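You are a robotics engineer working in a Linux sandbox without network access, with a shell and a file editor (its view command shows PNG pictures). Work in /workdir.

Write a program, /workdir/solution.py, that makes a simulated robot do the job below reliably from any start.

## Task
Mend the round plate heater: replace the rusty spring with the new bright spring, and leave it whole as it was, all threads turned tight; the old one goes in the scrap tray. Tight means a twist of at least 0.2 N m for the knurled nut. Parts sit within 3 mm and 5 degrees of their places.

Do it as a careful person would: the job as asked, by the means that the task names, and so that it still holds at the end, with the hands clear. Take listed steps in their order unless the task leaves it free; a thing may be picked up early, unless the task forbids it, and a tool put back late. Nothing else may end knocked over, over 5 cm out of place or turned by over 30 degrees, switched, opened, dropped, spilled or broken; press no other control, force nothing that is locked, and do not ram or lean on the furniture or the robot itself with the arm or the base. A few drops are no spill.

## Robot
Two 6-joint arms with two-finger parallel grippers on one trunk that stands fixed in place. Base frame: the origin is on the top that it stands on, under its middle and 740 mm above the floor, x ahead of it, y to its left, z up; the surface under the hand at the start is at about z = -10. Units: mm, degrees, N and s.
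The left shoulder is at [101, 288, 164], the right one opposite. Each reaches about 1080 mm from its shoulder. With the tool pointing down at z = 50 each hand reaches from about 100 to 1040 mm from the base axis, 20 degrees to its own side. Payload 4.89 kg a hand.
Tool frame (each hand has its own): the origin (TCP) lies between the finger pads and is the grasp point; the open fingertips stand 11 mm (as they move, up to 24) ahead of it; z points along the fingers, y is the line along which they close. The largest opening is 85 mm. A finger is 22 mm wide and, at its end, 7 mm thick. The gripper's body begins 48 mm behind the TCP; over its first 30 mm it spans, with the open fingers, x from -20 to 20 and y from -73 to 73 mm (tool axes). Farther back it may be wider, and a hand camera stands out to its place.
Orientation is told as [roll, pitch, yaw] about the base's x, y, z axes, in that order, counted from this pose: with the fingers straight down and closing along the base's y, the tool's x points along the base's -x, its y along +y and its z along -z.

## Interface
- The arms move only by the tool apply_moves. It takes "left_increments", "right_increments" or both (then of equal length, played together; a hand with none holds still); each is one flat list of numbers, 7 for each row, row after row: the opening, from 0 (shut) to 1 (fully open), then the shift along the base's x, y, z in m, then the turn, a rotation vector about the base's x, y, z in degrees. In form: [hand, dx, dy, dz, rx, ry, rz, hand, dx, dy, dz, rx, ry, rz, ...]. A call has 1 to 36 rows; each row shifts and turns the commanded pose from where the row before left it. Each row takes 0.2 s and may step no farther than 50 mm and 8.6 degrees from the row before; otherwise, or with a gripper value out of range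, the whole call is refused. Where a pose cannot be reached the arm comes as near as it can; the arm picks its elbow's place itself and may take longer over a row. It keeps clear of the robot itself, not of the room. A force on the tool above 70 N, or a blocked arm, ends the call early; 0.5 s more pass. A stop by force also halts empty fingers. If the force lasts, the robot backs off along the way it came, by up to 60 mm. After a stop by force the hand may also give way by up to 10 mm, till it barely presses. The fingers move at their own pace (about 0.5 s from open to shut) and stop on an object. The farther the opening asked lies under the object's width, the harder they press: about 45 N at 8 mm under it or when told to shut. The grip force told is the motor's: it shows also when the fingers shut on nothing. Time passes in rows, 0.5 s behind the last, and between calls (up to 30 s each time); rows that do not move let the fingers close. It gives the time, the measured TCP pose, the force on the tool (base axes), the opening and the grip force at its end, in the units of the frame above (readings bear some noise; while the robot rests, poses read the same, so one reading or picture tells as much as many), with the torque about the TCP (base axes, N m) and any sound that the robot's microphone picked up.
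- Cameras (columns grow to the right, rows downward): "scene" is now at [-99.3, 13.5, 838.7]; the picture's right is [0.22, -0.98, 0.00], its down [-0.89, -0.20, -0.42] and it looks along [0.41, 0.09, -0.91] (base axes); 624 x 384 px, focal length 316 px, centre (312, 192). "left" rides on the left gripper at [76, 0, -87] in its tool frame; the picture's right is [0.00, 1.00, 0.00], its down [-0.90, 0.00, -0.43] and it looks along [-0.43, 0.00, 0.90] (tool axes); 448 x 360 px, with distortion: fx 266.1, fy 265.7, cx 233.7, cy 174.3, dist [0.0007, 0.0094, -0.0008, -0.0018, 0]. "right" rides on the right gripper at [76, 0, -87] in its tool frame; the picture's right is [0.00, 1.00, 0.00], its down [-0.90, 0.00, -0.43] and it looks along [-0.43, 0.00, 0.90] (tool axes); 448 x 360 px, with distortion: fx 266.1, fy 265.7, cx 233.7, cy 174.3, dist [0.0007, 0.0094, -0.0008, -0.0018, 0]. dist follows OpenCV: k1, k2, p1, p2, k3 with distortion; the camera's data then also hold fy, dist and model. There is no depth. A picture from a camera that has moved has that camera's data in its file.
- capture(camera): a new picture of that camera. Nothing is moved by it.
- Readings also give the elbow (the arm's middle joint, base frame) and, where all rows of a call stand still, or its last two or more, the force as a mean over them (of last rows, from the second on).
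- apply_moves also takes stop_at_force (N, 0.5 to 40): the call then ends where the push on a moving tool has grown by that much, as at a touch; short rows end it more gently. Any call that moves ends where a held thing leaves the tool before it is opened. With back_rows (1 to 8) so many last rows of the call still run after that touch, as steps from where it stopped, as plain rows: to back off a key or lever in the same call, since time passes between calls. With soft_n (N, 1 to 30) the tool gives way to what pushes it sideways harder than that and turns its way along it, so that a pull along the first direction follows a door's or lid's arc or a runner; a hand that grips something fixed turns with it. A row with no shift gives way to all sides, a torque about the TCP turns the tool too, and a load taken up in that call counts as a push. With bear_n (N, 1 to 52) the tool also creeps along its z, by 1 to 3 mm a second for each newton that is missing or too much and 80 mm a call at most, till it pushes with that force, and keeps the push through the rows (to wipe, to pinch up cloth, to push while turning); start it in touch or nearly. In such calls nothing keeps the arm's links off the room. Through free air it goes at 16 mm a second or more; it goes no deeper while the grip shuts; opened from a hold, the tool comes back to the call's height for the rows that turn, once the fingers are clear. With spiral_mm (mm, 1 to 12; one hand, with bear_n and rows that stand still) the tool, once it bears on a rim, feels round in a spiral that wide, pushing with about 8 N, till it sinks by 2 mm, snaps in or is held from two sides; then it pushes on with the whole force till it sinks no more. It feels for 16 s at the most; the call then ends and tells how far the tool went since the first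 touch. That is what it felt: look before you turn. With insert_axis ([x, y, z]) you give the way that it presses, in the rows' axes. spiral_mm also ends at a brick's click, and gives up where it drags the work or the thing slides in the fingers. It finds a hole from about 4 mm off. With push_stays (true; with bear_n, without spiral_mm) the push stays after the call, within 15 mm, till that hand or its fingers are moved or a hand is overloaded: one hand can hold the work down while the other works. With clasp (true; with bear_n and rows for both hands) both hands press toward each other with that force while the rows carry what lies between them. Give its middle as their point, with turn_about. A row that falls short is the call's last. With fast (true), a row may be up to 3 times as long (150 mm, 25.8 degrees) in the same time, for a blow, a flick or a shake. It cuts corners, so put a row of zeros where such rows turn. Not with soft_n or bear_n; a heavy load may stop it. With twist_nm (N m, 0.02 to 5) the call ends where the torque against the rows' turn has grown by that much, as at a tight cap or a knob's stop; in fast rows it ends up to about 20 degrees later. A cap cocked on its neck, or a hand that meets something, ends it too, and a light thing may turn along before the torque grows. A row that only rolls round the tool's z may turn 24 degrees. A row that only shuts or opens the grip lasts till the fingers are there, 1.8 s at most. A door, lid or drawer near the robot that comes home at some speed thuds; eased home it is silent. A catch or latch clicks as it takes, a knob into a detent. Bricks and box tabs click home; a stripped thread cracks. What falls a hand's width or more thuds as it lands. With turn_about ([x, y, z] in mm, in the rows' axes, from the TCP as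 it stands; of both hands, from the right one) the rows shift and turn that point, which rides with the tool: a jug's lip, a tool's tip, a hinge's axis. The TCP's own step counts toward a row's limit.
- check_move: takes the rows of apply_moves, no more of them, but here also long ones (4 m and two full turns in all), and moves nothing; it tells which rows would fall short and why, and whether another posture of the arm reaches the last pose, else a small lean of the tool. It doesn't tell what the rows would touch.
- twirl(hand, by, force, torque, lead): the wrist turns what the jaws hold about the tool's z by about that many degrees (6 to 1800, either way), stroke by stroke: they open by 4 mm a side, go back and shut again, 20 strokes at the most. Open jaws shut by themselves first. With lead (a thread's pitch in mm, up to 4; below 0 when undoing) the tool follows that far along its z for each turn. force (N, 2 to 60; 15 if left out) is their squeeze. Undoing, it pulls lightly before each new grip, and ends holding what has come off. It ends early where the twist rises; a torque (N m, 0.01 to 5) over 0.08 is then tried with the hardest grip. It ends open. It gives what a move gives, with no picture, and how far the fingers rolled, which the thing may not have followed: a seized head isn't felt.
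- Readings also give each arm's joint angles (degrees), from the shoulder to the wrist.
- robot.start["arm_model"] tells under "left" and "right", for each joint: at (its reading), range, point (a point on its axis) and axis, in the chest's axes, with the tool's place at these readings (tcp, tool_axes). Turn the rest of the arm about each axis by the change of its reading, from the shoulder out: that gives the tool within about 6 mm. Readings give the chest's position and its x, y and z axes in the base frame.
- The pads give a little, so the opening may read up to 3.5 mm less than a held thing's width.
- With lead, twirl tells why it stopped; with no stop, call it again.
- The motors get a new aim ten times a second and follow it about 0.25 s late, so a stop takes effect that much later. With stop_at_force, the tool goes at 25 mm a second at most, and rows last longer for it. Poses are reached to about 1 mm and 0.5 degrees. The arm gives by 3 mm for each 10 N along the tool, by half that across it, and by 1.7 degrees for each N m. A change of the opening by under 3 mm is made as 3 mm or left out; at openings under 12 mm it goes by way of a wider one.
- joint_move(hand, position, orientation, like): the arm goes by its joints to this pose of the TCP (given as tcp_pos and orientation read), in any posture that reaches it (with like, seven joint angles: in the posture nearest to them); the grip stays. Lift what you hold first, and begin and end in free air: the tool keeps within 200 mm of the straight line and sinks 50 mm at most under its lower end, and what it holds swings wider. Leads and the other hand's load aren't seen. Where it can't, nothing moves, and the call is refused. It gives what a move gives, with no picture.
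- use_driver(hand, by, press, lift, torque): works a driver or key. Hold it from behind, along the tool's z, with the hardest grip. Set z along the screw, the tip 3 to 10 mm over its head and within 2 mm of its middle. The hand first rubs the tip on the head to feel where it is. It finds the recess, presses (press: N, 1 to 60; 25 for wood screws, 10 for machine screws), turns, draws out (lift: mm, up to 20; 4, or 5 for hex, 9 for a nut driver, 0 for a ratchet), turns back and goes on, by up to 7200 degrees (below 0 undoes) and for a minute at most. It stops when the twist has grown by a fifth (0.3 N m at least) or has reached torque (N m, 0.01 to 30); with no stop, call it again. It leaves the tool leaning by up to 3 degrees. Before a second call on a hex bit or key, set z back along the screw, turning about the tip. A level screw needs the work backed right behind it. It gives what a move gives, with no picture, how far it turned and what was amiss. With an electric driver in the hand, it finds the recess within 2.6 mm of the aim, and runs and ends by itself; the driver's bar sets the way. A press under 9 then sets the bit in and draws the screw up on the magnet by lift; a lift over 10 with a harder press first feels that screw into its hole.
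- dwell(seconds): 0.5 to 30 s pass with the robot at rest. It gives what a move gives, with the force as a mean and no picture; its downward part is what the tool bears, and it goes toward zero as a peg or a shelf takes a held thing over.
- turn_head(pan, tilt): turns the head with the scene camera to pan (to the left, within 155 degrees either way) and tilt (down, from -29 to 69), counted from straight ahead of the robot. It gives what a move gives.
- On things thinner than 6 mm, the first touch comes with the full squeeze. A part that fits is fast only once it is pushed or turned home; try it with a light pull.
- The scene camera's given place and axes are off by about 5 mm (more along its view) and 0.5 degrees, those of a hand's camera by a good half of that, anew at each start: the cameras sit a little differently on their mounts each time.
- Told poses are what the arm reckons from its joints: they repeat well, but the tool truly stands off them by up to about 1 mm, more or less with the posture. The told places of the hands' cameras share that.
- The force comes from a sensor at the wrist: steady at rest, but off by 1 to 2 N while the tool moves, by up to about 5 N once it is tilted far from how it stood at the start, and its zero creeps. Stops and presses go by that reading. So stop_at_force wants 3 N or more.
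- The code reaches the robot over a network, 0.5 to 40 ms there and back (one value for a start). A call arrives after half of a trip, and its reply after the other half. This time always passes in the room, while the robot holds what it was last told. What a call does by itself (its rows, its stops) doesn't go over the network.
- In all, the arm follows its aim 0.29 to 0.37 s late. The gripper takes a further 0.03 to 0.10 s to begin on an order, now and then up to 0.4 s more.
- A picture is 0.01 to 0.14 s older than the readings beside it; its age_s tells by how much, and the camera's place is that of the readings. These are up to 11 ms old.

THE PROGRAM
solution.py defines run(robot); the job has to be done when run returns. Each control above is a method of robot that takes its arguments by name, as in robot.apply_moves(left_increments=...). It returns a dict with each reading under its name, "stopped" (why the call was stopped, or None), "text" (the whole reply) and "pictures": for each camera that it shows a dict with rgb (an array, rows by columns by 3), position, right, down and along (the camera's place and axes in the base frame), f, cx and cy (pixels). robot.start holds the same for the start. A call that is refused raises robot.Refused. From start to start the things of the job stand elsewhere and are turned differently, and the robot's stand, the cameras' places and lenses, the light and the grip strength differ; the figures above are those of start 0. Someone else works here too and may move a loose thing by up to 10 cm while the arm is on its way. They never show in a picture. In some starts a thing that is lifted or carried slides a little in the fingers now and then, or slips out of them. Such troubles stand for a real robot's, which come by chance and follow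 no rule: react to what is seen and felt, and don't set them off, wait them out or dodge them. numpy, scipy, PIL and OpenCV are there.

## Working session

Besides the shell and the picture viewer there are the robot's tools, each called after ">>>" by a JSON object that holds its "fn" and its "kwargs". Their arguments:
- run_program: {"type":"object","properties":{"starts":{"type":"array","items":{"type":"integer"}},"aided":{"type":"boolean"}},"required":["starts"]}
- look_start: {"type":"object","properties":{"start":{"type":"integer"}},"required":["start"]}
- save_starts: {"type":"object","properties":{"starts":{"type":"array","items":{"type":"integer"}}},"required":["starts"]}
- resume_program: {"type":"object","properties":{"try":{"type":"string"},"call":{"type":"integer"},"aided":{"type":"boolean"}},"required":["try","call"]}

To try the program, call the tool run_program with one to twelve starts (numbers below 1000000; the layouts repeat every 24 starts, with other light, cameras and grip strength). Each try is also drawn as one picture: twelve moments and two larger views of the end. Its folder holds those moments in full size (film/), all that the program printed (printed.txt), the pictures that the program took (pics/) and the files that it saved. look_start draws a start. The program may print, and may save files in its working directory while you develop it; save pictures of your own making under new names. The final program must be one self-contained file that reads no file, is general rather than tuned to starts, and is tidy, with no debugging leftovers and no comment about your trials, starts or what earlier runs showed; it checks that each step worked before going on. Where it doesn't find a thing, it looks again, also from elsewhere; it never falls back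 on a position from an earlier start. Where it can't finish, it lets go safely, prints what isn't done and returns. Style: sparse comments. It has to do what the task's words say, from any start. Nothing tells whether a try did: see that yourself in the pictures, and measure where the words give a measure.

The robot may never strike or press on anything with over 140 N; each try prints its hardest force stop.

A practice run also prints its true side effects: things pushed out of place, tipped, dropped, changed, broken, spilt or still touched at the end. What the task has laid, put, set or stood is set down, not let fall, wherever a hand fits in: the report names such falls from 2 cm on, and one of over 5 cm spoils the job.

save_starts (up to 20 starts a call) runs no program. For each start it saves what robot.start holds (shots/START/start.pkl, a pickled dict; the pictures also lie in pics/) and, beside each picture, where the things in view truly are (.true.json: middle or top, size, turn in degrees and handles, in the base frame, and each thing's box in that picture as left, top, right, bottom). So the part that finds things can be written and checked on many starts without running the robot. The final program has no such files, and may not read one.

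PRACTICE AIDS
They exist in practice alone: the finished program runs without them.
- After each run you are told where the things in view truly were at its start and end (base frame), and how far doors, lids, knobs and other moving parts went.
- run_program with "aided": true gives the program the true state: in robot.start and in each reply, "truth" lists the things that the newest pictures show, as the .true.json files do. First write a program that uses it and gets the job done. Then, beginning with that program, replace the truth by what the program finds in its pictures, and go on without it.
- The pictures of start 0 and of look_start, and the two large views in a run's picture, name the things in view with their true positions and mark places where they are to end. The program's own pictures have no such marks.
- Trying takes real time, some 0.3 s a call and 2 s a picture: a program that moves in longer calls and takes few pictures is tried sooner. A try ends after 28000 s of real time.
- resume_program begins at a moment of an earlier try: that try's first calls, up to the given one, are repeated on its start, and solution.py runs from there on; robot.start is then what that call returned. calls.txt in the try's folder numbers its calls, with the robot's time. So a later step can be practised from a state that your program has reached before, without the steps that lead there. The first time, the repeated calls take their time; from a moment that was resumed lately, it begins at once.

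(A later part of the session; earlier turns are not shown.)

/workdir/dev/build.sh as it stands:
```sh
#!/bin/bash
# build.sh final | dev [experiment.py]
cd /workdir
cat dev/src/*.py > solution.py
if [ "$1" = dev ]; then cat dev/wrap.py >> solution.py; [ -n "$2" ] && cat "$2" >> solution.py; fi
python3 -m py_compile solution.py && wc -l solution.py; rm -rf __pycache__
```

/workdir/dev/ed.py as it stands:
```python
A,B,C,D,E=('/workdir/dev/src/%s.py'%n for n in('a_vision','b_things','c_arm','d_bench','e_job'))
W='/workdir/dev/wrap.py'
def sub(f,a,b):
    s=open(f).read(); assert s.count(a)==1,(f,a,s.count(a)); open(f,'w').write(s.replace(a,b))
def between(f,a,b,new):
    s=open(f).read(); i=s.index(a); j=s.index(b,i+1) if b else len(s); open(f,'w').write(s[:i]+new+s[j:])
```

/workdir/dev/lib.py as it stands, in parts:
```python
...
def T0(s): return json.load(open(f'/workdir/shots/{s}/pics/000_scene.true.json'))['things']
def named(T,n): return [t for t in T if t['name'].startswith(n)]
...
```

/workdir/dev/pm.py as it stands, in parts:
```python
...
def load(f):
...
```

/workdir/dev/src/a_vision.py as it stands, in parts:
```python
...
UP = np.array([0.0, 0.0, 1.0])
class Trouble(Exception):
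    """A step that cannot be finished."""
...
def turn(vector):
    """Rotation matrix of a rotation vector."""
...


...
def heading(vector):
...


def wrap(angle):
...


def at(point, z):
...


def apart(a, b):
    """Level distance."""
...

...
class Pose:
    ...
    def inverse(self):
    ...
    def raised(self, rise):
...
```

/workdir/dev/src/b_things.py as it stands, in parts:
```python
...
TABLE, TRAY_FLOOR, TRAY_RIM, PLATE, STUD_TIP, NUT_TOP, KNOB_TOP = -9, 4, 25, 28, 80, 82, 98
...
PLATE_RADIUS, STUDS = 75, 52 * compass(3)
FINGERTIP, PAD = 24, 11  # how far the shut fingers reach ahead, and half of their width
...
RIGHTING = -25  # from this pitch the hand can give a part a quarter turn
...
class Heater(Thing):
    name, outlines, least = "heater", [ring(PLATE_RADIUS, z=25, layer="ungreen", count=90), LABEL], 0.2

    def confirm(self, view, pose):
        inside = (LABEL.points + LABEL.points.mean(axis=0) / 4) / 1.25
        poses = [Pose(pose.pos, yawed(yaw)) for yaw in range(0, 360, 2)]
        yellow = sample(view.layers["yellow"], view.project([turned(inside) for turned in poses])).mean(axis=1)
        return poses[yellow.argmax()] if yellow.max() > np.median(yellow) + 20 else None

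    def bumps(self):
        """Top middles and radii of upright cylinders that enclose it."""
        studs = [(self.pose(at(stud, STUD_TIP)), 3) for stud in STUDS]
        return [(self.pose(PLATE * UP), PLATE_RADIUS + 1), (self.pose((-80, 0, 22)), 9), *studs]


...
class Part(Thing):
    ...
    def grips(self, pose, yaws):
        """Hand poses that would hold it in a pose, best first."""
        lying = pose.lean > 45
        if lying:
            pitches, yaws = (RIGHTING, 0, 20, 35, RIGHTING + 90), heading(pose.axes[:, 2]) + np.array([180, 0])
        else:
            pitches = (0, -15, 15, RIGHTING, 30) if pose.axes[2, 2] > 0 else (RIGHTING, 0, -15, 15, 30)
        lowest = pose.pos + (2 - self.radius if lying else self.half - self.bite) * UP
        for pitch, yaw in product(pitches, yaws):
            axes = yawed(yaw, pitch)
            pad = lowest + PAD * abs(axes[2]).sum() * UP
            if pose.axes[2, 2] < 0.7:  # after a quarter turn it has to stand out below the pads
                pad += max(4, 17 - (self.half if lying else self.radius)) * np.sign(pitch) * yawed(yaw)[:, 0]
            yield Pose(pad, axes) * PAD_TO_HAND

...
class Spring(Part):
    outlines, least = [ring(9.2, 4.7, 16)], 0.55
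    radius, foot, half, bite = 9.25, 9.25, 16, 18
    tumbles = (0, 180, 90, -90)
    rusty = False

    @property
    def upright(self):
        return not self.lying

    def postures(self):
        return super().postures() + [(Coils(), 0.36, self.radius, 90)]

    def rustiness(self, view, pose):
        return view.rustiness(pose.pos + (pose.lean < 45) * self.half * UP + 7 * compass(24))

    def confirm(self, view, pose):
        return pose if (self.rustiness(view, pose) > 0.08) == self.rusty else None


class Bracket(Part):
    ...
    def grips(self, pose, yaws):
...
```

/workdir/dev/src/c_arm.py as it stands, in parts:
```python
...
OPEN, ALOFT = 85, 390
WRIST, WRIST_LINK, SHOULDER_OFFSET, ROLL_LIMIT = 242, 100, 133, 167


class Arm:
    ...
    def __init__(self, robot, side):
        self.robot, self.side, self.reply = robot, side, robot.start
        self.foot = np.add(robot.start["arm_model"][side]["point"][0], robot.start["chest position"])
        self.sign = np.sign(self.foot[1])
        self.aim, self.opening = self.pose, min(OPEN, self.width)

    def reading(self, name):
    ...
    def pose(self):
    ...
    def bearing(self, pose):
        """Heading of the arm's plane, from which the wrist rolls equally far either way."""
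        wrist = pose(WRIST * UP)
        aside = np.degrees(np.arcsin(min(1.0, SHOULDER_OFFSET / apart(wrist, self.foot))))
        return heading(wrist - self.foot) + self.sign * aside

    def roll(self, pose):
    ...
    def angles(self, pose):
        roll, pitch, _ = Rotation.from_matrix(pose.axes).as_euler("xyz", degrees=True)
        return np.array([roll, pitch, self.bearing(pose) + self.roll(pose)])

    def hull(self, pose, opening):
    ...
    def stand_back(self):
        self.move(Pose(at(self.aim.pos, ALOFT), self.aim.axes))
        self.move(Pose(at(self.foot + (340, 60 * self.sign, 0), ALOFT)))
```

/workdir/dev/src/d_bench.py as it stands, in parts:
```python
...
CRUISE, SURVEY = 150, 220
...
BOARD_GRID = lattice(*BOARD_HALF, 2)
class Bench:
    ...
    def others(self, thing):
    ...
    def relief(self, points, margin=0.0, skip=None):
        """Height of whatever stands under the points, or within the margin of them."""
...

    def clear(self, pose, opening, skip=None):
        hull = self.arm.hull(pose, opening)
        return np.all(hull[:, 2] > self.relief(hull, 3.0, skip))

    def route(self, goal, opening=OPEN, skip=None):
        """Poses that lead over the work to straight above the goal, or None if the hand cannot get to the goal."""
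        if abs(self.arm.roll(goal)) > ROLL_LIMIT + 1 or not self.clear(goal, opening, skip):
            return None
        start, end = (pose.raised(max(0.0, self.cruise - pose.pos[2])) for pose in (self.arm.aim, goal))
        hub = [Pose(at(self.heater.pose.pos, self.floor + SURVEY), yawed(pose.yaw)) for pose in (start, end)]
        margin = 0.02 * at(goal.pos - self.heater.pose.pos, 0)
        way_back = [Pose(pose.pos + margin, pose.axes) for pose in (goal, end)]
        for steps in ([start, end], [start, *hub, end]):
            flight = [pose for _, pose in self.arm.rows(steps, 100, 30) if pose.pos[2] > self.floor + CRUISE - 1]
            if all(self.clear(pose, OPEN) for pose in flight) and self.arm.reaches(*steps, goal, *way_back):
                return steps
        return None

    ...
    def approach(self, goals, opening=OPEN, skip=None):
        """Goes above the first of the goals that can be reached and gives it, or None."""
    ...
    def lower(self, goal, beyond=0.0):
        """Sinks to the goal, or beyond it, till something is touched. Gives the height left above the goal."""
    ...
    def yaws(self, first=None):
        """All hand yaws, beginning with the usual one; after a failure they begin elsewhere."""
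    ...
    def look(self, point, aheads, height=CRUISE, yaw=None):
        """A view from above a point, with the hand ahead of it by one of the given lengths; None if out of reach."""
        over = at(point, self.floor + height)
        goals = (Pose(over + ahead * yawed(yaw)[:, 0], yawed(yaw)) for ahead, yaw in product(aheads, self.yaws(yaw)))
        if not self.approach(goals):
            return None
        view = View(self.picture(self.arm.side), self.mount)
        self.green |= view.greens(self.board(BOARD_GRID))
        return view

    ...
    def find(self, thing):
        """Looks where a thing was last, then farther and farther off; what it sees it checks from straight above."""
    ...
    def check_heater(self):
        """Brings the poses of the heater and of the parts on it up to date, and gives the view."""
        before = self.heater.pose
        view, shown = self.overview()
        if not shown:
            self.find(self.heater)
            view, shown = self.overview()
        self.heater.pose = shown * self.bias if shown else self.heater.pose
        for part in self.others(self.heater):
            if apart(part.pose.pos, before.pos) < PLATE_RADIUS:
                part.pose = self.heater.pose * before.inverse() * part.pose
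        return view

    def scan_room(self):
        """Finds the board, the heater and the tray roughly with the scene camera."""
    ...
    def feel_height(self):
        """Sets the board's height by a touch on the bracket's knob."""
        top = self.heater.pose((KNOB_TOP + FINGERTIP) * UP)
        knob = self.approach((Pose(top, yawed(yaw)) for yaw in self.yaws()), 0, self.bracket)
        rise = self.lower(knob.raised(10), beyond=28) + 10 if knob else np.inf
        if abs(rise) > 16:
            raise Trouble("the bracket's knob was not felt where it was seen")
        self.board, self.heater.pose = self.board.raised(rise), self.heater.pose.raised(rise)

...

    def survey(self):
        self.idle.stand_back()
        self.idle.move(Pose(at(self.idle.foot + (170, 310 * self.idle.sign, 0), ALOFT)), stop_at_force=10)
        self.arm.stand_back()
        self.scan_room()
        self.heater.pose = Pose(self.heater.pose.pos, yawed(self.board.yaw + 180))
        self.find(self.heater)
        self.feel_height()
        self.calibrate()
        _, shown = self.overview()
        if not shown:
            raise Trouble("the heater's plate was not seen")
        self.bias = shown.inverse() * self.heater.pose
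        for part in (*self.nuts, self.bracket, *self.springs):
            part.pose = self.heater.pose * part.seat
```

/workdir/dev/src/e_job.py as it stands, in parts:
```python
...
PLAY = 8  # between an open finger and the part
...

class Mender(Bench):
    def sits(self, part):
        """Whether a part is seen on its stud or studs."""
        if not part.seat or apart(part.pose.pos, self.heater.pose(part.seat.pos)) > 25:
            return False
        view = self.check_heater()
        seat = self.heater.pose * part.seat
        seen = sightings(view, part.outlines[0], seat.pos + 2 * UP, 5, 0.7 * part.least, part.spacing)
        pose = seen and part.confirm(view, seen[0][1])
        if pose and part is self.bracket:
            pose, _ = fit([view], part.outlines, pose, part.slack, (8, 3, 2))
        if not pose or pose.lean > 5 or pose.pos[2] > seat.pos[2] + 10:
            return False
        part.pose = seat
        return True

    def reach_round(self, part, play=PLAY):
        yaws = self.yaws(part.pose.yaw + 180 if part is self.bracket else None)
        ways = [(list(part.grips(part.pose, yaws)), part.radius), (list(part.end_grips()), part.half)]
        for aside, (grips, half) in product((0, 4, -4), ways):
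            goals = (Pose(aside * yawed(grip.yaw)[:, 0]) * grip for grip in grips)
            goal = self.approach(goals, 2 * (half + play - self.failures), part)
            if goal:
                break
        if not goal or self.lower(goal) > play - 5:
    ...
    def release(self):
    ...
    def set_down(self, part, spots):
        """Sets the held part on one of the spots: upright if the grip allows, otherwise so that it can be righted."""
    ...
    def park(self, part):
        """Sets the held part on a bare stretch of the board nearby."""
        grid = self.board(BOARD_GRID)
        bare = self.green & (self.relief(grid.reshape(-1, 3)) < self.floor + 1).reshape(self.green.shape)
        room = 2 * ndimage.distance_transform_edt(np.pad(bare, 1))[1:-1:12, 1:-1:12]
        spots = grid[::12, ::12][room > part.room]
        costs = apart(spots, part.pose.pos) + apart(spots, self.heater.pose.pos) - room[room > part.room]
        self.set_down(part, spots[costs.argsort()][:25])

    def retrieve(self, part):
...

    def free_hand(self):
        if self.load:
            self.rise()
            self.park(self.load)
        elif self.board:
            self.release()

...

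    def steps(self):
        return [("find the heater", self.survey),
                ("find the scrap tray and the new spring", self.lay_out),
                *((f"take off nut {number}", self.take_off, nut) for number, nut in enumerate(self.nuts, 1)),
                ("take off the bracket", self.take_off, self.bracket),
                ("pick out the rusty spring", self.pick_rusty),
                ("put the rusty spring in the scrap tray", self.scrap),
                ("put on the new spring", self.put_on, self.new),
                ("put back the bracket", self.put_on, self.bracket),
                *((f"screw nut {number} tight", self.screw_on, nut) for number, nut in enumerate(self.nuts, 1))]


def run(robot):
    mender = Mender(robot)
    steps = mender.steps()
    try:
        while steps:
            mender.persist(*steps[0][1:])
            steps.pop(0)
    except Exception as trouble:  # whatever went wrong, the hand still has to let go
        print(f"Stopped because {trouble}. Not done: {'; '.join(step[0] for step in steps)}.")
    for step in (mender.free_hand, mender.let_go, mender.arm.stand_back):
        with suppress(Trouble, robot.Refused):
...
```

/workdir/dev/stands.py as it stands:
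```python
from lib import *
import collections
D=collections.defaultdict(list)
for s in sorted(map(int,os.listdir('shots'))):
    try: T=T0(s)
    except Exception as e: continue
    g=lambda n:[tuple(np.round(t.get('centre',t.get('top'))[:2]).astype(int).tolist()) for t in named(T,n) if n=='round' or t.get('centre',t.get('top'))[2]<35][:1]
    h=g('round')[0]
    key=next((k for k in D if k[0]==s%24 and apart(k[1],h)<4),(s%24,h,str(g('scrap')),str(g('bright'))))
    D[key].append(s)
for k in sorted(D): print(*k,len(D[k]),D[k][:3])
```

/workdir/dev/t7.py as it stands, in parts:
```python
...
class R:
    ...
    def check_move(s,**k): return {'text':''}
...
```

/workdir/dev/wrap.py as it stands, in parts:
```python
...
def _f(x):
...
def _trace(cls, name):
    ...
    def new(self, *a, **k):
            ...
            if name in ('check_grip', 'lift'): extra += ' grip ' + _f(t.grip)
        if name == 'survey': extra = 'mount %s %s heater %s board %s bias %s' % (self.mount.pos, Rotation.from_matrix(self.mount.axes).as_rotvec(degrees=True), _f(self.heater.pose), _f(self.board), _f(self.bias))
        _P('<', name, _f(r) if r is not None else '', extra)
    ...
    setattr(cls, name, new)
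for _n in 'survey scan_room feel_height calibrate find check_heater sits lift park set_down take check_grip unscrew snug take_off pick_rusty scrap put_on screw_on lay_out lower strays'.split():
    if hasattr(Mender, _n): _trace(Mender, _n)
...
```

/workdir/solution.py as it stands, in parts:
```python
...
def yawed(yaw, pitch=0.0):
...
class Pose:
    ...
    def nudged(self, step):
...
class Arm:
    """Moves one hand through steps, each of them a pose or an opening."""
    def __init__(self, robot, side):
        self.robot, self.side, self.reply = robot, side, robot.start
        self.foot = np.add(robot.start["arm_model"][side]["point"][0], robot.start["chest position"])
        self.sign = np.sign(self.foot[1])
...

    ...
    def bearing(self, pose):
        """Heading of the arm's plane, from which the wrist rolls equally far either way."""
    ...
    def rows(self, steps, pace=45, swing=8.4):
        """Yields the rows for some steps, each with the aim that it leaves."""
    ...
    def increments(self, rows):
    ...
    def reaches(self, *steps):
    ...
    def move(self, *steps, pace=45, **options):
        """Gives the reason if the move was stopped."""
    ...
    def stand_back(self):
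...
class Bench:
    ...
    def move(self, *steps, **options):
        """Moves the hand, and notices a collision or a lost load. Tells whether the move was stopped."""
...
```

>>> {"fn": "save_starts", "kwargs": {"starts": [8080,8081,8082,8083,8084,8085,8086,8087,8088,8089,8090,8091,8092,8093,8094,8095,8096,8097,8098,8099]}}

```text
shots/8080: start.pkl, pics/000_scene.true.json, pics/000_right.true.json, pics/000_left.true.json
shots/8081: start.pkl, pics/000_scene.true.json, pics/000_right.true.json, pics/000_left.true.json
shots/8082: start.pkl, pics/000_scene.true.json, pics/000_right.true.json, pics/000_left.true.json
shots/8083: start.pkl, pics/000_scene.true.json, pics/000_right.true.json, pics/000_left.true.json
shots/8084: start.pkl, pics/000_scene.true.json, pics/000_right.true.json, pics/000_left.true.json
shots/8085: start.pkl, pics/000_scene.true.json, pics/000_right.true.json, pics/000_left.true.json
shots/8086: start.pkl, pics/000_scene.true.json, pics/000_right.true.json, pics/000_left.true.json
start 8087: the simulator could not run this start; take another
shots/8088: start.pkl, pics/000_scene.true.json, pics/000_right.true.json, pics/000_left.true.json
shots/8089: start.pkl, pics/000_scene.true.json, pics/000_right.true.json, pics/000_left.true.json
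shots/8090: start.pkl, pics/000_scene.true.json, pics/000_right.true.json, pics/000_left.true.json
shots/8091: start.pkl, pics/000_scene.true.json, pics/000_right.true.json, pics/000_left.true.json
shots/8092: start.pkl, pics/000_scene.true.json, pics/000_right.true.json, pics/000_left.true.json
start 8093: the simulator could not run this start; take another
shots/8094: start.pkl, pics/000_scene.true.json, pics/000_right.true.json, pics/000_left.true.json
shots/8095: start.pkl, pics/000_scene.true.json, pics/000_right.true.json, pics/000_left.true.json
shots/8096: start.pkl, pics/000_scene.true.json, pics/000_right.true.json, pics/000_left.true.json
shots/8097: start.pkl, pics/000_scene.true.json, pics/000_right.true.json, pics/000_left.true.json
shots/8098: start.pkl, pics/000_scene.true.json, pics/000_right.true.json, pics/000_left.true.json
shots/8099: start.pkl, pics/000_scene.true.json, pics/000_right.true.json, pics/000_left.true.json
```

```bash
cd /workdir && cat > dev/t50.py <<'EOF'
from lib import *
import pickle
H=[]
for s in sorted(map(int,os.listdir('shots'))):
    try: T=T0(s)
    except Exception as e: continue
    g=lambda n:[tuple(np.round(t.get('centre',t.get('top'))[:2]).astype(int).tolist()) for t in named(T,n)]
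    h=(g('spring br') or g('round') or [None])[0]
    d=pickle.load(open(f'shots/{s}/start.pkl','rb'))
    if h is None or h[0]<200 or abs(h[1])>170 or h[0]>460: print(s,h,'tray',g('scrap')[:1],'nuts',g('knurl'),'bright',g('bright'),'leaf',g('leaflet'),d['head pan, tilt'])
    if h: H.append(h)
H=np.array(H); print(len(H)); G=H[H[:,0]>0]; print(G.min(0),G.max(0))
EOF
python3 dev/t50.py
```

```text
19 (-179, -103) tray [] nuts [(-141, -111), (-208, -51), (-226, -139)] bright [(-56, -179)] leaf [] [-57.8, 68.8]
3021 (361, 185) tray [(139, 117)] nuts [(329, 206), (369, 126), (419, 201)] bright [(216, 250), (369, 126), (419, 201)] leaf [(593, 43)] [-7.2, 60.5]
5016 (-279, 19) tray [(-111, 175)] nuts [(-321, -24)] bright [] leaf [] [-17.4, 71.8]
5019 (-255, 8) tray [] nuts [(-217, -1), (-303, -27)] bright [] leaf [] [-26.2, 71.6]
8059 (-179, -103) tray [] nuts [(-141, -111), (-208, -51), (-226, -139)] bright [(-56, -179)] leaf [] [-23.7, 68.5]
8061 (361, 185) tray [(139, 117)] nuts [(329, 206), (369, 126), (419, 201)] bright [(216, 250), (369, 126)] leaf [(593, 43)] [27.3, 58.5]
8064 (-279, 19) tray [(-111, 175)] nuts [(-240, 17), (-316, 66), (-321, -24)] bright [] leaf [] [35.5, 70.1]
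8083 (-179, -103) tray [(-148, 104)] nuts [(-141, -111), (-208, -51), (-226, -139)] bright [(-56, -179)] leaf [] [-59.6, 68.8]
8091 (-255, 8) tray [(-171, 156)] nuts [(-303, -27)] bright [] leaf [] [-18.9, 69.6]
198
[240 -85] [403 185]
```

```bash
cd /workdir && python3 dev/stands.py | awk '{printf "%s %s%s n=", $1,$2,$3; n=split($0,a,"] "); print a[n]}' | sed 's/\[\([0-9]*\).*/\1/' | paste - - - - | column -t -s$'\t'; head -c 1500 runs/031_start19/refused.txt; grep -c . runs/045_start5016/calls.txt; tail -5 runs/045_start5016/calls.txt | cut -c1-300
```

```text
2307
2303 263.4 s check_move
2304 263.4 s check_move
2305 264.4 s apply_moves
2306 265.3 s apply_moves
2307 266.2 s apply_movesbash: column: command not found
head: cannot open 'runs/031_start19/refused.txt' for reading: No such file or directory
```

```bash
cd /workdir && cat > dev/t51.py <<'EOF'
from lib import *
import collections
D=collections.defaultdict(list)
for s in sorted(map(int,os.listdir('shots'))):
    try: T=T0(s)
    except Exception as e: continue
    g=lambda n:[tuple(np.round(t.get('centre',t.get('top'))[:2]).astype(int).tolist()) for t in named(T,n)]
    h=g('round')[0]
    key=next((k for k in D if k[0]==s%24 and apart(k[1],h)<4),(s%24,h))
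    D[key].append(s)
for l in range(24): print(l,[(k[1],len(D[k])) for k in D if k[0]==l])
EOF
python3 dev/t51.py; cat runs/*/refused.txt | sed 's/^[0-9]* //' | sed 's/[-0-9.]\+/N/g' | sort | uniq -c | sort -rn | head -8 | cut -c1-420
```

```text
0 [((357, 126), 7), ((-297, 20), 2)]
1 [((332, 71), 8)]
2 [((387, 27), 3), ((399, 76), 5)]
3 [((381, 79), 6), ((-272, 12), 2)]
4 [((318, -34), 5), ((376, -74), 4)]
5 [((265, 12), 4)]
6 [((257, 46), 8)]
7 [((378, 75), 2), ((328, 77), 6)]
8 [((293, 84), 8)]
9 [((319, 58), 9)]
10 [((289, 42), 8)]
11 [((348, 88), 10)]
12 [((395, 5), 4)]
13 [((301, 41), 8)]
14 [((363, 90), 6), ((306, 48), 3)]
15 [((353, 52), 8)]
16 [((325, 79), 8)]
17 [((292, 25), 3), ((332, 83), 7)]
18 [((352, 2), 7)]
19 [((-197, -99), 3), ((297, 103), 16)]
20 [((380, 77), 1), ((281, 88), 7)]
21 [((418, 118), 4), ((376, 175), 2), ((404, 19), 1)]
22 [((345, 60), 8)]
23 [((364, 42), 5)]
   5179 left hand would fall short: row N (row N: the arm would meet the other arm; short by N mm and N degrees; another posture of the arm reaches the last pose)
   2113 left hand would fall short: row N, N, N, N, N (row N: the arm would meet the other arm; short by N mm and N degrees; no clear posture reaches the last pose from here; it does with the tool turned by [N, N, N] degrees about the base axes)
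   2002 left hand would fall short: row N, N, N, N, N, N, N (row N: the arm would meet the robot's body; short by N mm and N degrees; no clear posture reaches the last pose from here)
   1586 left hand would fall short: row N, N, N, N (row N: the arm would meet the other arm; short by N mm and N degrees; no clear posture reaches the last pose from here; it does with the tool turned by [N, N, N] degrees about the base axes)
   1340 left hand would fall short: row N, N, N, N, N (row N: the arm would meet the other arm; short by N mm and N degrees; no clear posture reaches the last pose from here)
   1202 left hand would fall short: row N, N, N, N, N, N, N, N (row N: the arm would meet the robot's body; short by N mm and N degrees; no clear posture reaches the last pose from here)
    968 left hand would fall short: row N, N, N, N, N, N (row N: the arm would meet the other arm; short by N mm and N degrees; no clear posture reaches the last pose from here)
    716 left hand would fall short: row N, N, N, N, N (row N: the arm would meet the robot's body; short by N mm and N degrees; no clear posture reaches the last pose from here)
```

```bash
cd /workdir && cp solution.py dev/final_045.py && cp -r dev/src dev/src_045 && cat > dev/x5.py <<'EOF'


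def _experiment(robot):
    out = {}
    arms = Arm(robot, "left"), Arm(robot, "right")
    for arm in arms:
        arm.stand_back()
    for arm in arms:
        s = arm.sign
        for p in ((300, 200), (100, 160), (-200, 250)):
            pass
        for a in (40, 80, 120, 160, 200):
            pass
        r = robot.joint_move(hand=arm.side, position=[-320, 300 * s, 300], orientation=[0, 0, -140 * s])
        arm.reply = r; arm.aim = arm.pose
        print(arm.side, r[arm.side + '_joint angles'], r['stopped'])
        for z, x, y in product((40, 100, 160) if s > 0 else (100,), range(-420, 0, 20), range(-260, 261, 20)):
            g = Pose((x, y, z)); g = Pose(g.pos, yawed(arm.bearing(g)))
            t = robot.r.check_move(**arm.increments(arm.rows([Pose((-380, y + 40 * s, 200), g.axes), g], 100, 30)))['text']
            out[arm.side, z, x, y] = t
        robot.joint_move(hand=arm.side, position=[400, 480 * s, 390], orientation=[0, 0, 0])
    _pk.dump(out, open('map.pkl', 'wb'))
EOF
dev/build.sh dev dev/x5.py
```

```text
1239 solution.py
```

>>> {"fn": "run_program", "kwargs": {"starts": [8064], "aided": true}}

```text
start 8064: the program ran to its end; ended at 47 s after 2276 calls; force stops 0; side effects: none; picture: runs/052_start8064/film.png
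truly, at the start (base frame, mm): round plate heater middle [-297.0, 20.0, 47.0], turned 87.0 degrees; spring bracket middle [-279.0, 19.0, 87.0], turned 87.0 degrees; knurled nut middle [-240.0, 17.0, 82.0], turned 87.0 degrees; knurled nut middle [-316.0, 66.0, 82.0], turned 87.0 degrees; knurled nut middle [-321.0, -24.0, 82.0], turned 87.0 degrees; scrap tray top [-111.0, 175.0, 12.0], turned 4.0 degrees; hole punch lever middle [561.0, 789.0, 84.0], turned to -0.0 degrees (shut 0.0, open 16.0); hole punch middle [563.0, 799.0, 45.0], turned -14.0 degrees; stapler arm middle [381.0, 891.0, 67.0], turned to -0.0 degrees (shut 0.0, open 9.0); stapler middle [379.0, 891.0, 42.0], turned 4.0 degrees; printer power key middle [748.0, 791.0, 86.0], slid to -0.0 (shut 0.0, open 2.0); printer print key middle [751.0, 831.0, 100.0], slid to -0.0 (shut 0.0, open 2.0)
truly, at the end (base frame, mm): round plate heater middle [-297.0, 20.0, 47.0], turned 87.0 degrees; spring bracket middle [-279.0, 19.0, 87.0], turned 87.0 degrees; knurled nut middle [-240.0, 17.0, 82.0], turned 87.0 degrees; knurled nut middle [-316.0, 66.0, 82.0], turned 87.0 degrees; knurled nut middle [-321.0, -24.0, 82.0], turned 87.0 degrees; scrap tray top [-111.0, 175.0, 12.0], turned 4.0 degrees
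truly, parts that move: hole punch lever turns from 0 (shut) to 16 (open) degrees: -0 at the start, -0 to -0 on the way, -0 at the end; stapler arm turns from 0 (shut) to 9 (open) degrees: -0 at the start, -0 to -0 on the way, -0 at the end; printer power key slides from 0 (shut) to 2 (open) mm: -0 at the start, -0 to -0 on the way, -0 at the end; printer print key slides from 0 (shut) to 2 (open) mm: -0 at the start, -0 to -0 on the way, -0 at the end
left [143.0, -15.6, 0.0, 110.2, 94.4, 90.2, 3.2] None
right [142.8, -15.8, 0.0, 110.3, 94.6, 89.9, 2.8] None
real 269 s, 8 calls, 0 pictures, 0 refusals
```

```bash
cd /workdir && cat > dev/t52.py <<'EOF'
import pickle,re,collections
o=pickle.load(open('runs/052_start8064/map.pkl','rb'))
def c(t):
    if 'fall short' not in t: return '.'
    if 'another posture' in t: return 'p'
    if 'it does with the tool' in t: return 't'
    if 'no clear posture' in t: return '#'
    return '?'
keys=[('left',40),('left',100),('left',160),('right',100)]
print('     y from 260 to -260; ',keys)
for x in range(-20,-421,-20):
    print('%5d '%x+'   '.join(''.join(c(o[s,z,x,y]) for y in range(260,-261,-20)) for s,z in keys))
for k in [('left',100,-240,20),('left',100,-220,0),('left',100,-320,-20),('left',100,-300,-20),('left',100,-140,120),('left',100,-200,60),('left',100,-40,-100),('left',100,-420,-100)]: print(k,o[k][:330])
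EOF
python3 dev/t52.py
```

```text
     y from 260 to -260;  [('left', 40), ('left', 100), ('left', 160), ('right', 100)]
  -20 tttt......t######tttttppppp   ttt.......tt####ttttttppttt   ..........ttt#ttttttttttttt   tttpptttttt####tt.......ttt
  -40 ttt.......t######tttttppppp   tt........tt####ttttttppppt   ..........tt###tttttttttttt   tpppptttttt####tt........tt
  -60 ttt.......t######tttttppppp   tt........tt####ttttttppppt   ..........tt####tt#tttttttt   tpppptttttt####tt........tt
  -80 tt.........t####ttttttppppp   t..........tt###ttttttppppt   ...........t####ttttttppptt   tpppptttttt###tt..........t
 -100 t...........t##tttttttppppp   ...........tttttttttttppppt   ...........tt###tt#tttppttt   tppppttttttttttt...........
 -120 .............ppttttttpppppp   ............ttttttttttppppt   ...........tttttttttt#ppttt   tpppptttttttttt............
 -140 .............pttttttttppppp   ............pptttttttpppppt   ............ptptttt#ttppttt   tppppptttttttpp............
 -160 ............ptttttttttttppp   ............ptttttttttppppp   ............pptttttttpppttt   ppppptttttttttp............
 -180 ............ptttttttttttttt   ............pttttttttttttpp   ............pttttttt#ttpptt   ppttttttttttttp............
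 -200 ............ttttttttttttttt   ............ttttttttttttttt   ............tttttt#tttttttt   ttttttttttttttt............
 -220 ............ttttttttttttttt   ............ttttttttttttttt   ............tttttt##ttttttt   ttttttttttttttt............
 -240 ............ttttttttttttttt   ............ttttttttttttttt   ...........tttttttttttttttt   ttttttttttttttt............
 -260 .............tttttttttttttt   ............ttttttttttttt#t   ............tttttttttttt#tt   t#ttttttttttttt............
 -280 .............tttttttttttttt   .............tttttttttttttt   ............ttttttpttttttt#   tttttttttttttt.............
 -300 ..............ttttttttttttt   ..............ttttttttttttt   .............ttttpppttttttt   ttttttttttttt..............
 -320 ...............tttttttttttt   ..............ttttttptttttt   ..............tttpppttttttt   ttttttptttttt..............
 -340 .....................tttttt   ................tt..ptttttt   ..............ttppppttttttt   ttttttp..tt................
 -360 .....................pptttt   .....................pttttt   ....................ttttttt   tttttp.....................
 -380 .....................pppptt   .....................pptttt   .....................pttttt   tttppp.....................
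 -400 .....................pppptt   .....................pppppt   .....................pppptt   tppppp.....................
 -420 .....................pppppt   .....................pppppt   .....................pppppt   tppppp.....................
('left', 100, -240, 20) left hand would fall short: row 5 (row 5: the arm would meet the robot's body; short by 40.0 mm and 0.0 degrees; no clear posture reaches the last pose from here; it does with the tool turned by [-6.0, -14.0, 0.0] degrees about the base axes)
('left', 100, -220, 0) left hand would fall short: row 5 (row 5: the arm would meet the robot's body; short by 89.0 mm and 0.0 degrees; no clear posture reaches the last pose from here; it does with the tool turned by [-5.0, -14.0, 0.0] degrees about the base axes)
('left', 100, -320, -20) left hand would fall short: row 6 (row 6: the arm would meet the robot's body; short by 12.0 mm and 0.0 degrees; no clear posture reaches the last pose from here; it does with the tool turned by [13.0, -7.0, 0.0] degrees about the base axes)
('left', 100, -300, -20) left hand would fall short: row 6 (row 6: the arm would meet the robot's body; short by 36.0 mm and 0.0 degrees; no clear posture reaches the last pose from here; it does with the tool turned by [5.0, -14.0, 0.0] degrees about the base axes)
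('left', 100, -140, 120) every row is in reach
('left', 100, -200, 60) every row is in reach
('left', 100, -40, -100) left hand would fall short: row 5, 6, 7, 8 (row 5: the arm would meet the robot's body; short by 77.0 mm and 0.0 degrees; no clear posture reaches the last pose from here; it does with the tool turned by [30.0, 2.0, 0.0] degrees about the base axes)
('left', 100, -420, -100) every row is in reach
```

```bash
cd /workdir && cat > dev/x5.py <<'EOF'


def _experiment(robot):
    arm = Arm(robot, "left")
    print(_f(arm.pose), robot.start['text'][:300])
    for d in ((0, 0, -10), (0, 20, 0), (-20, 0, 0), (-40, 40, 0)):
        print(d, robot.r.check_move(**arm.increments(arm.rows([arm.aim.nudged([*d, 0, 0, 0])], 100, 30)))['text'][:130])
    print(arm.move(arm.aim.nudged([-20, 30, 0, 0, 0, 0])), _f(arm.pose))
    try:
        arm.reply = robot.joint_move(hand=arm.side, position=[-320, 300, 300], orientation=[0, 0, -140]); arm.aim = arm.pose
    except robot.Refused as e:
        print(e); return
    for z, full in ((100, 1), (170, 1), (240, 1), (30, 0), (170, 0), (240, 0)):
        out = []
        for x in range(-400, 1, 20):
            lo, hi = -100, 230
            for _ in range(7):
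                y = (lo + hi) / 2
                g = Pose((x, y, z)); b = arm.bearing(g)
                ok = arm.reaches(Pose((-300, 200, z), yawed(b)), *[Pose(g.pos, yawed(b + r)) for r in ((0, -160, 160) if full else (0,))])
                lo, hi = (lo, y) if ok else (y, hi)
            out.append(round(hi))
        print(z, full, *out)
EOF
dev/build.sh dev dev/x5.py; python3 - <<'EOF'
s=open('/workdir/solution.py').read()
import pickle
d=pickle.load(open('/workdir/shots/5016/start.pkl','rb'))
s=s.replace('np.add(robot.start["arm_model"][side]["point"][0], robot.start["chest position"])','np.array([60.,420 if side=="left" else -420,164])')
open('/workdir/solution.py','w').write(s)
EOF
grep -n -v check_move runs/045_start5016/calls.txt | sed -n '20,45p' | tr '\n' ';'
```

```text
1240 solution.py
171:171 68.2 s apply_moves;172:172 68.2 s capture;174:174 69.6 s apply_moves;175:175 69.7 s capture;177:177 71.7 s apply_moves;178:178 73.0 s apply_moves;179:179 75.1 s apply_moves;382:382 85.3 s apply_moves;383:383 86.3 s apply_moves;384:384 88.4 s apply_moves;385:385 101.2 s apply_moves;386:386 102.2 s apply_moves;387:387 103.1 s apply_moves;388:388 103.2 s capture;428:428 113.6 s apply_moves;429:429 113.7 s capture;431:431 115.5 s apply_moves;432:432 115.5 s capture;467:467 118.0 s apply_moves;468:468 119.0 s apply_moves;469:469 121.1 s apply_moves;470:470 133.9 s apply_moves;471:471 134.9 s apply_moves;472:472 139.4 s apply_moves;473:473 139.4 s capture;485:485 148.5 s apply_moves;
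```

>>> {"fn": "resume_program", "kwargs": {"try": "045_start5016", "call": 2304}}

```text
start 5016: the program ran to its end; ended at 303 s after 888 calls; force stops 0; side effects: none; picture: runs/053_start5016/film.png
truly, at the start (base frame, mm): round plate heater middle [-297.0, 20.0, 48.0], turned 87.0 degrees; spring bracket middle [-279.0, 19.0, 87.0], turned 87.0 degrees; knurled nut middle [-321.0, -24.0, 82.0], turned 87.0 degrees; scrap tray top [-111.0, 175.0, 12.0], turned 4.0 degrees; hole punch lever middle [561.0, 789.0, 84.0], turned to -0.0 degrees (shut 0.0, open 16.0); hole punch middle [563.0, 799.0, 45.0], turned -14.0 degrees; printer power key middle [748.0, 791.0, 86.0], slid to -0.0 (shut 0.0, open 2.0); stapler middle [379.0, 891.0, 42.0], turned 4.0 degrees
truly, at the end (base frame, mm): round plate heater middle [-297.0, 20.0, 48.0], turned 87.0 degrees; bright spring middle [-135.0, 91.0, 24.0], turned 150.0 degrees; spring bracket middle [-279.0, 19.0, 87.0], turned 87.0 degrees; knurled nut middle [-240.0, 17.0, 82.0], turned 87.0 degrees; knurled nut middle [-316.0, 66.0, 82.0], turned 87.0 degrees; scrap tray top [-111.0, 175.0, 12.0], turned 4.0 degrees; green project board middle [-265.0, 133.0, 11.0], turned 88.0 degrees; leaflet middle [-558.0, 126.0, 132.0], turned 86.0 degrees; scrap tray middle [-111.0, 175.0, 21.0], turned 4.0 degrees
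truly, parts that move: hole punch lever turns from 0 (shut) to 16 (open) degrees: -0 at the start, -0 to -0 on the way, -0 at the end; printer power key slides from 0 (shut) to 2 (open) mm: -0 at the start, -0 to -0 on the way, -0 at the end
(-292.8 17.7 146.6|87.8) left hand would fall short: row 1, 2, 3, 4, 5, 13, 14, 15, 16, 17, 18, 19, 20 (row 1: the arm would meet the robot's body; short by 3.0 mm and 0.0 degrees; another posture of the arm reaches the last pose)
(0, 0, -10) every row is in reach
(0, 20, 0) every row is in reach
(-20, 0, 0) every row is in reach
(-40, 40, 0) every row is in reach
None (-312.1 47.3 146.7|87.8)
100 1 -97 -97 -97 -48 -15 1 16 31 37 34 29 19 6 31 73 93 106 114 99 117 114
170 1 -97 -97 -56 -15 3 19 37 42 42 37 26 13 13 68 91 104 111 109 114 117 109
240 1 -97 -59 -12 6 24 42 50 50 44 34 21 1 62 86 101 111 114 96 117 111 101
30 0 -97 -97 -97 -97 -51 -15 -5 11 21 26 24 19 8 -5 -23 29 47 55 70 73 75
170 0 -97 -97 -56 -15 1 16 34 39 39 34 26 11 -7 -33 44 55 57 73 75 73 62
240 0 -97 -59 -15 1 19 39 47 47 42 34 19 1 -28 39 52 57 73 73 75 65 55
real 267 s, 884 calls, 0 pictures, 368 refusals
```

```bash
cd /workdir/dev && python3 - <<'EOF'
from ed import *
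# things
sub(B, "pitches = (0, -15, 15, RIGHTING, 30) if", "pitches = (0, -15, 15, RIGHTING, 30, 45, 60) if")
sub(B, "    tumbles = (0, 180, 90, -90)\n", "    tumbles = (0, 180, 90, -90, 20, 35, 50)\n")
# arm
sub(C, """        self.sign = np.sign(self.foot[1])
""", """        self.sign = np.sign(self.foot[1])
        self.rest = Pose(at(self.foot + (340, 60 * self.sign, 0), ALOFT))
""")
sub(C, "        return heading(wrist - self.foot) + self.sign * aside\n", "        return wrap(heading(wrist - self.foot) + self.sign * aside)\n")
sub(C, """        roll, pitch, _ = Rotation.from_matrix(pose.axes).as_euler("xyz", degrees=True)
        return np.array([roll, pitch, self.bearing(pose) + self.roll(pose)])
""", """        roll, pitch, yaw = Rotation.from_matrix(pose.axes).as_euler("xyz", degrees=True)
        return np.array([roll, pitch, self.bearing(pose) + wrap(yaw - self.bearing(pose))])

    def beyond_post(self, points):
        \"\"\"How far points lie beyond the line at which the scene camera's post stops the upright hand.\"\"\"
        x, y = points[..., 0], self.sign * points[..., 1]
        return (x < 0) * np.maximum(0, np.interp(x, *POST_LINE) - y)
""")
sub(C, """ROLL_LIMIT = 242, 100, 133, 167
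""", """ROLL_LIMIT = 242, 100, 133, 167
POST_LINE = (-380, -290, -190, -130), (-30, 60, 60, 120)
""")
sub(C, """        self.move(Pose(at(self.aim.pos, ALOFT), self.aim.axes))
        self.move(Pose(at(self.foot + (340, 60 * self.sign, 0), ALOFT)))
""", """        aloft = Pose(at(self.aim.pos, ALOFT), self.aim.axes)
        self.move(aloft if self.reaches(aloft) else self.aim, self.rest)

    def turn_round(self):
        \"\"\"Takes the hand behind the robot, between the arm's foot and the post, to rest there from now on.\"\"\"
        self.stand_back()
        arc = [Pose(at(self.foot, ALOFT), yawed(-way * self.sign)) * Pose((300, 0, 0)) for way in (45, 90, 135, 170)]
        self.rest = arc[-1]
        self.move(*arc)
""")
# bench
sub(D, """        hub = [Pose(at(self.heater.pose.pos, self.floor + SURVEY), yawed(pose.yaw)) for pose in (start, end)]
        margin = 0.02 * at(goal.pos - self.heater.pose.pos, 0)
""", """        free = self.heater.pose.pos if self.board.pos[0] > 0 else self.arm.rest.pos
        hub = [Pose(at(free, self.floor + SURVEY), yawed(pose.yaw)) for pose in (start, end)]
        margin = 0.02 * at(goal.pos - free, 0)
""")
sub(D, """        over = at(point, self.floor + height)
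        goals = (Pose(over + ahead * yawed(yaw)[:, 0], yawed(yaw)) for ahead, yaw in product(aheads, self.yaws(yaw)))
""", """        beyond = self.arm.beyond_post(point)
        lean = beyond and np.degrees(np.arctan2(beyond + 30, height + WRIST))
        over = Pose(at(point, self.floor), turn([-self.arm.sign * lean, 0, 0])) * Pose(height * UP)
        goals = (over * Pose(ahead * yawed(yaw)[:, 0], yawed(yaw)) for ahead, yaw in product(aheads, self.yaws(yaw)))
""")
sub(D, """        self.heater.pose = shown * self.bias if shown else self.heater.pose
        for part in self.others(self.heater):
            if apart(part.pose.pos, before.pos) < PLATE_RADIUS:
                part.pose = self.heater.pose * before.inverse() * part.pose
        return view
""", """        self.heater_moved(before, shown * self.bias if shown else self.heater.pose)
        return view

    def heater_moved(self, before, after):
        self.heater.pose = after
        for part in self.others(self.heater):
            if apart(part.pose.pos, before.pos) < PLATE_RADIUS:
                part.pose = after * before.inverse() * part.pose
""")
sub(D, """        top = self.heater.pose((KNOB_TOP + FINGERTIP) * UP)
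        knob = self.approach((Pose(top, yawed(yaw)) for yaw in self.yaws()), 0, self.bracket)
""", """        touches = (Pose(self.heater.pose(KNOB_TOP * UP), yawed(yaw, pitch)) * Pose((-PAD * bool(pitch), 0, FINGERTIP))
                   for pitch, yaw in product((0, 20, 40), self.yaws()))
        knob = self.approach(touches, 0, self.bracket)
""")
sub(D, """    def survey(self):
        self.idle.stand_back()
        self.idle.move(Pose(at(self.idle.foot + (170, 310 * self.idle.sign, 0), ALOFT)), stop_at_force=10)
        self.arm.stand_back()
        self.scan_room()
        self.heater.pose = Pose(self.heater.pose.pos, yawed(self.board.yaw + 180))
        self.find(self.heater)
""", """    def measure_heater(self):
        self.find(self.heater)
""")
sub(D, """            part.pose = self.heater.pose * part.seat
""", """            part.pose = self.heater.pose * part.seat

    def survey(self):
        self.idle.stand_back()
        self.idle.move(Pose(at(self.idle.foot + (170, 310 * self.idle.sign, 0), ALOFT)), stop_at_force=10)
        self.arm.stand_back()
        self.scan_room()
        if self.board.pos[0] < 0 < self.arm.rest.pos[0]:  # behind the robot, the arm on the work's side does the job
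            if 2 * self.heater.pose.pos[1] + (self.tray.pose or self.heater.pose).pos[1] < 0:
                self.arm, self.idle = self.idle, self.arm
            self.arm.turn_round()
            self.scan_room()
        self.heater.pose = Pose(self.heater.pose.pos, yawed(self.board.yaw + 180))
        self.measure_heater()
""")
sub(D, """    def clear(self, pose, opening, skip=None):
""", """    def room(self, vacated=False):
        \"\"\"For each point of the board's grid, the radius within which the board is bare or being vacated.\"\"\"
        level = self.relief(self.board(BOARD_GRID).reshape(-1, 3)) < self.floor + 1
        bare = self.green & level.reshape(self.green.shape) | vacated
        return 2 * ndimage.distance_transform_edt(np.pad(bare, 1))[1:-1, 1:-1]

    def clear(self, pose, opening, skip=None):
""")
# job
sub(E, """        grid = self.board(BOARD_GRID)
        bare = self.green & (self.relief(grid.reshape(-1, 3)) < self.floor + 1).reshape(self.green.shape)
        room = 2 * ndimage.distance_transform_edt(np.pad(bare, 1))[1:-1:12, 1:-1:12]
        spots = grid[::12, ::12][room > part.room]
        costs = apart(spots, part.pose.pos) + apart(spots, self.heater.pose.pos) - room[room > part.room]
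        self.set_down(part, spots[costs.argsort()][:25])
""", """        spots, room = self.board(BOARD_GRID)[::12, ::12], self.room()[::12, ::12]
        fits = (room > part.room) & (self.arm.beyond_post(spots) == 0)
        costs = apart(spots, part.pose.pos) + apart(spots, self.heater.pose.pos) - room
        self.set_down(part, spots[fits][costs[fits].argsort()][:25])
""")
sub(E, """    def free_hand(self):
""", """    def carry_heater(self, place, handle):
        \"\"\"Carries the whole heater by its knob, just clear of the board; handle is the hand's pose on it.\"\"\"
        self.check_heater()
        goal = self.approach([self.heater.pose * handle], 2 * (Bracket.radius + PLAY), self.bracket)
        if not goal or self.lower(goal) > 3:
            raise Trouble("the fingers cannot get round the heater's knob")
        self.move(0, goal.raised(8), pace=2)
        self.move((place * handle).raised(8), pace=5, stop_at_force=6)
        self.move(Pose(at(self.arm.aim.pos, goal.pos[2]), self.arm.aim.axes), pace=2)
        landed = self.arm.aim * handle.inverse()
        self.heater_moved(self.heater.pose, Pose(at(landed.pos, self.floor), yawed(landed.yaw)))
        self.release()
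        self.check_heater()
        if apart(self.heater.pose.pos, place.pos) > 5:
            raise Trouble("the heater did not come along")

    def plan_room(self):
        \"\"\"If the post keeps the hand from the nuts, plans to do the job at the nearest free place.\"\"\"
        home = self.heater.pose
        if self.arm.beyond_post(home(STUDS)).max() < 10:
            return
        grid = self.board(BOARD_GRID)
        free = grid[self.room(vacated=apart(grid, home.pos) < Heater.room + 5) > Heater.room]
        spots = free[self.arm.beyond_post(free[:, None] + STUDS @ home.axes.T).max(axis=1) == 0]
        spot = next((spot for spot in spots[apart(spots, home.pos).argsort()]
                     if all(apart(free, step).min() < 3 for step in np.linspace(home.pos, spot, 12))), None)
        grip = self.approach(self.bracket.grips(self.bracket.pose, self.yaws()), 2 * (Bracket.radius + PLAY), self.bracket)
        if spot is None or not grip:
            raise Trouble("the heater cannot be brought within reach")
        place, handle = Pose(spot, home.axes), home.inverse() * grip
        self.steps[1:1] = [("bring the heater within reach", self.carry_heater, place, handle),
                           ("measure it there", self.measure_heater)]
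        self.steps.append(("put the heater back where it stood", self.carry_heater, home, handle))

    def free_hand(self):
""")
s=open(E).read()
i=s.index("\n    def steps(self):"); j=s.index("\n\ndef run(robot):")
s=s[:i]+s[j:]
s=s.replace("""class Mender(Bench):
""", """class Mender(Bench):
    def __init__(self, robot):
        super().__init__(robot)
        self.steps = [
            ("find the heater", self.survey),
            ("find the scrap tray and the new spring", self.lay_out),
            ("make sure of room to work", self.plan_room),
            *((f"take off nut {number}", self.take_off, nut) for number, nut in enumerate(self.nuts, 1)),
            ("take off the bracket", self.take_off, self.bracket),
            ("pick out the rusty spring", self.pick_rusty),
            ("put the rusty spring in the scrap tray", self.scrap),
            ("put on the new spring", self.put_on, self.new),
            ("put back the bracket", self.put_on, self.bracket),
            *((f"screw nut {number} tight", self.screw_on, nut) for number, nut in enumerate(self.nuts, 1)),
        ]

""").replace("steps = mender.steps()","steps = mender.steps")
open(E,'w').write(s)
sub(B, """LABEL], 0.2
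""", """LABEL], 0.2
    room = 90
""")
sub(W, "lower strays'", "lower strays carry_heater plan_room measure_heater'")
sub(W, "if name == 'survey':", "if name == 'measure_heater':")
EOF
cd /workdir && tail -32 dev/src/e_job.py && dev/build.sh dev
```

```text
        elif self.board:
            self.release()

    def let_go(self):
        """The last resort: sets what is still held on whatever is below it."""
        if self.load:
            self.lower(Pose(at(self.arm.aim.pos, self.floor + TABLE), self.arm.aim.axes))
            self.release()

    def persist(self, step, *parts):
        for self.failures in range(TRIES):
            try:
                if self.failures:
                    self.free_hand()
                return step(*parts)
            except (Trouble, self.robot.Refused) as trouble:
                reason = trouble
        raise Trouble(reason)


def run(robot):
    mender = Mender(robot)
    steps = mender.steps
    try:
        while steps:
            mender.persist(*steps[0][1:])
            steps.pop(0)
    except Exception as trouble:  # whatever went wrong, the hand still has to let go
        print(f"Stopped because {trouble}. Not done: {'; '.join(step[0] for step in steps)}.")
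    for step in (mender.free_hand, mender.let_go, mender.arm.stand_back):
        with suppress(Trouble, robot.Refused):
            step()
1289 solution.py
```

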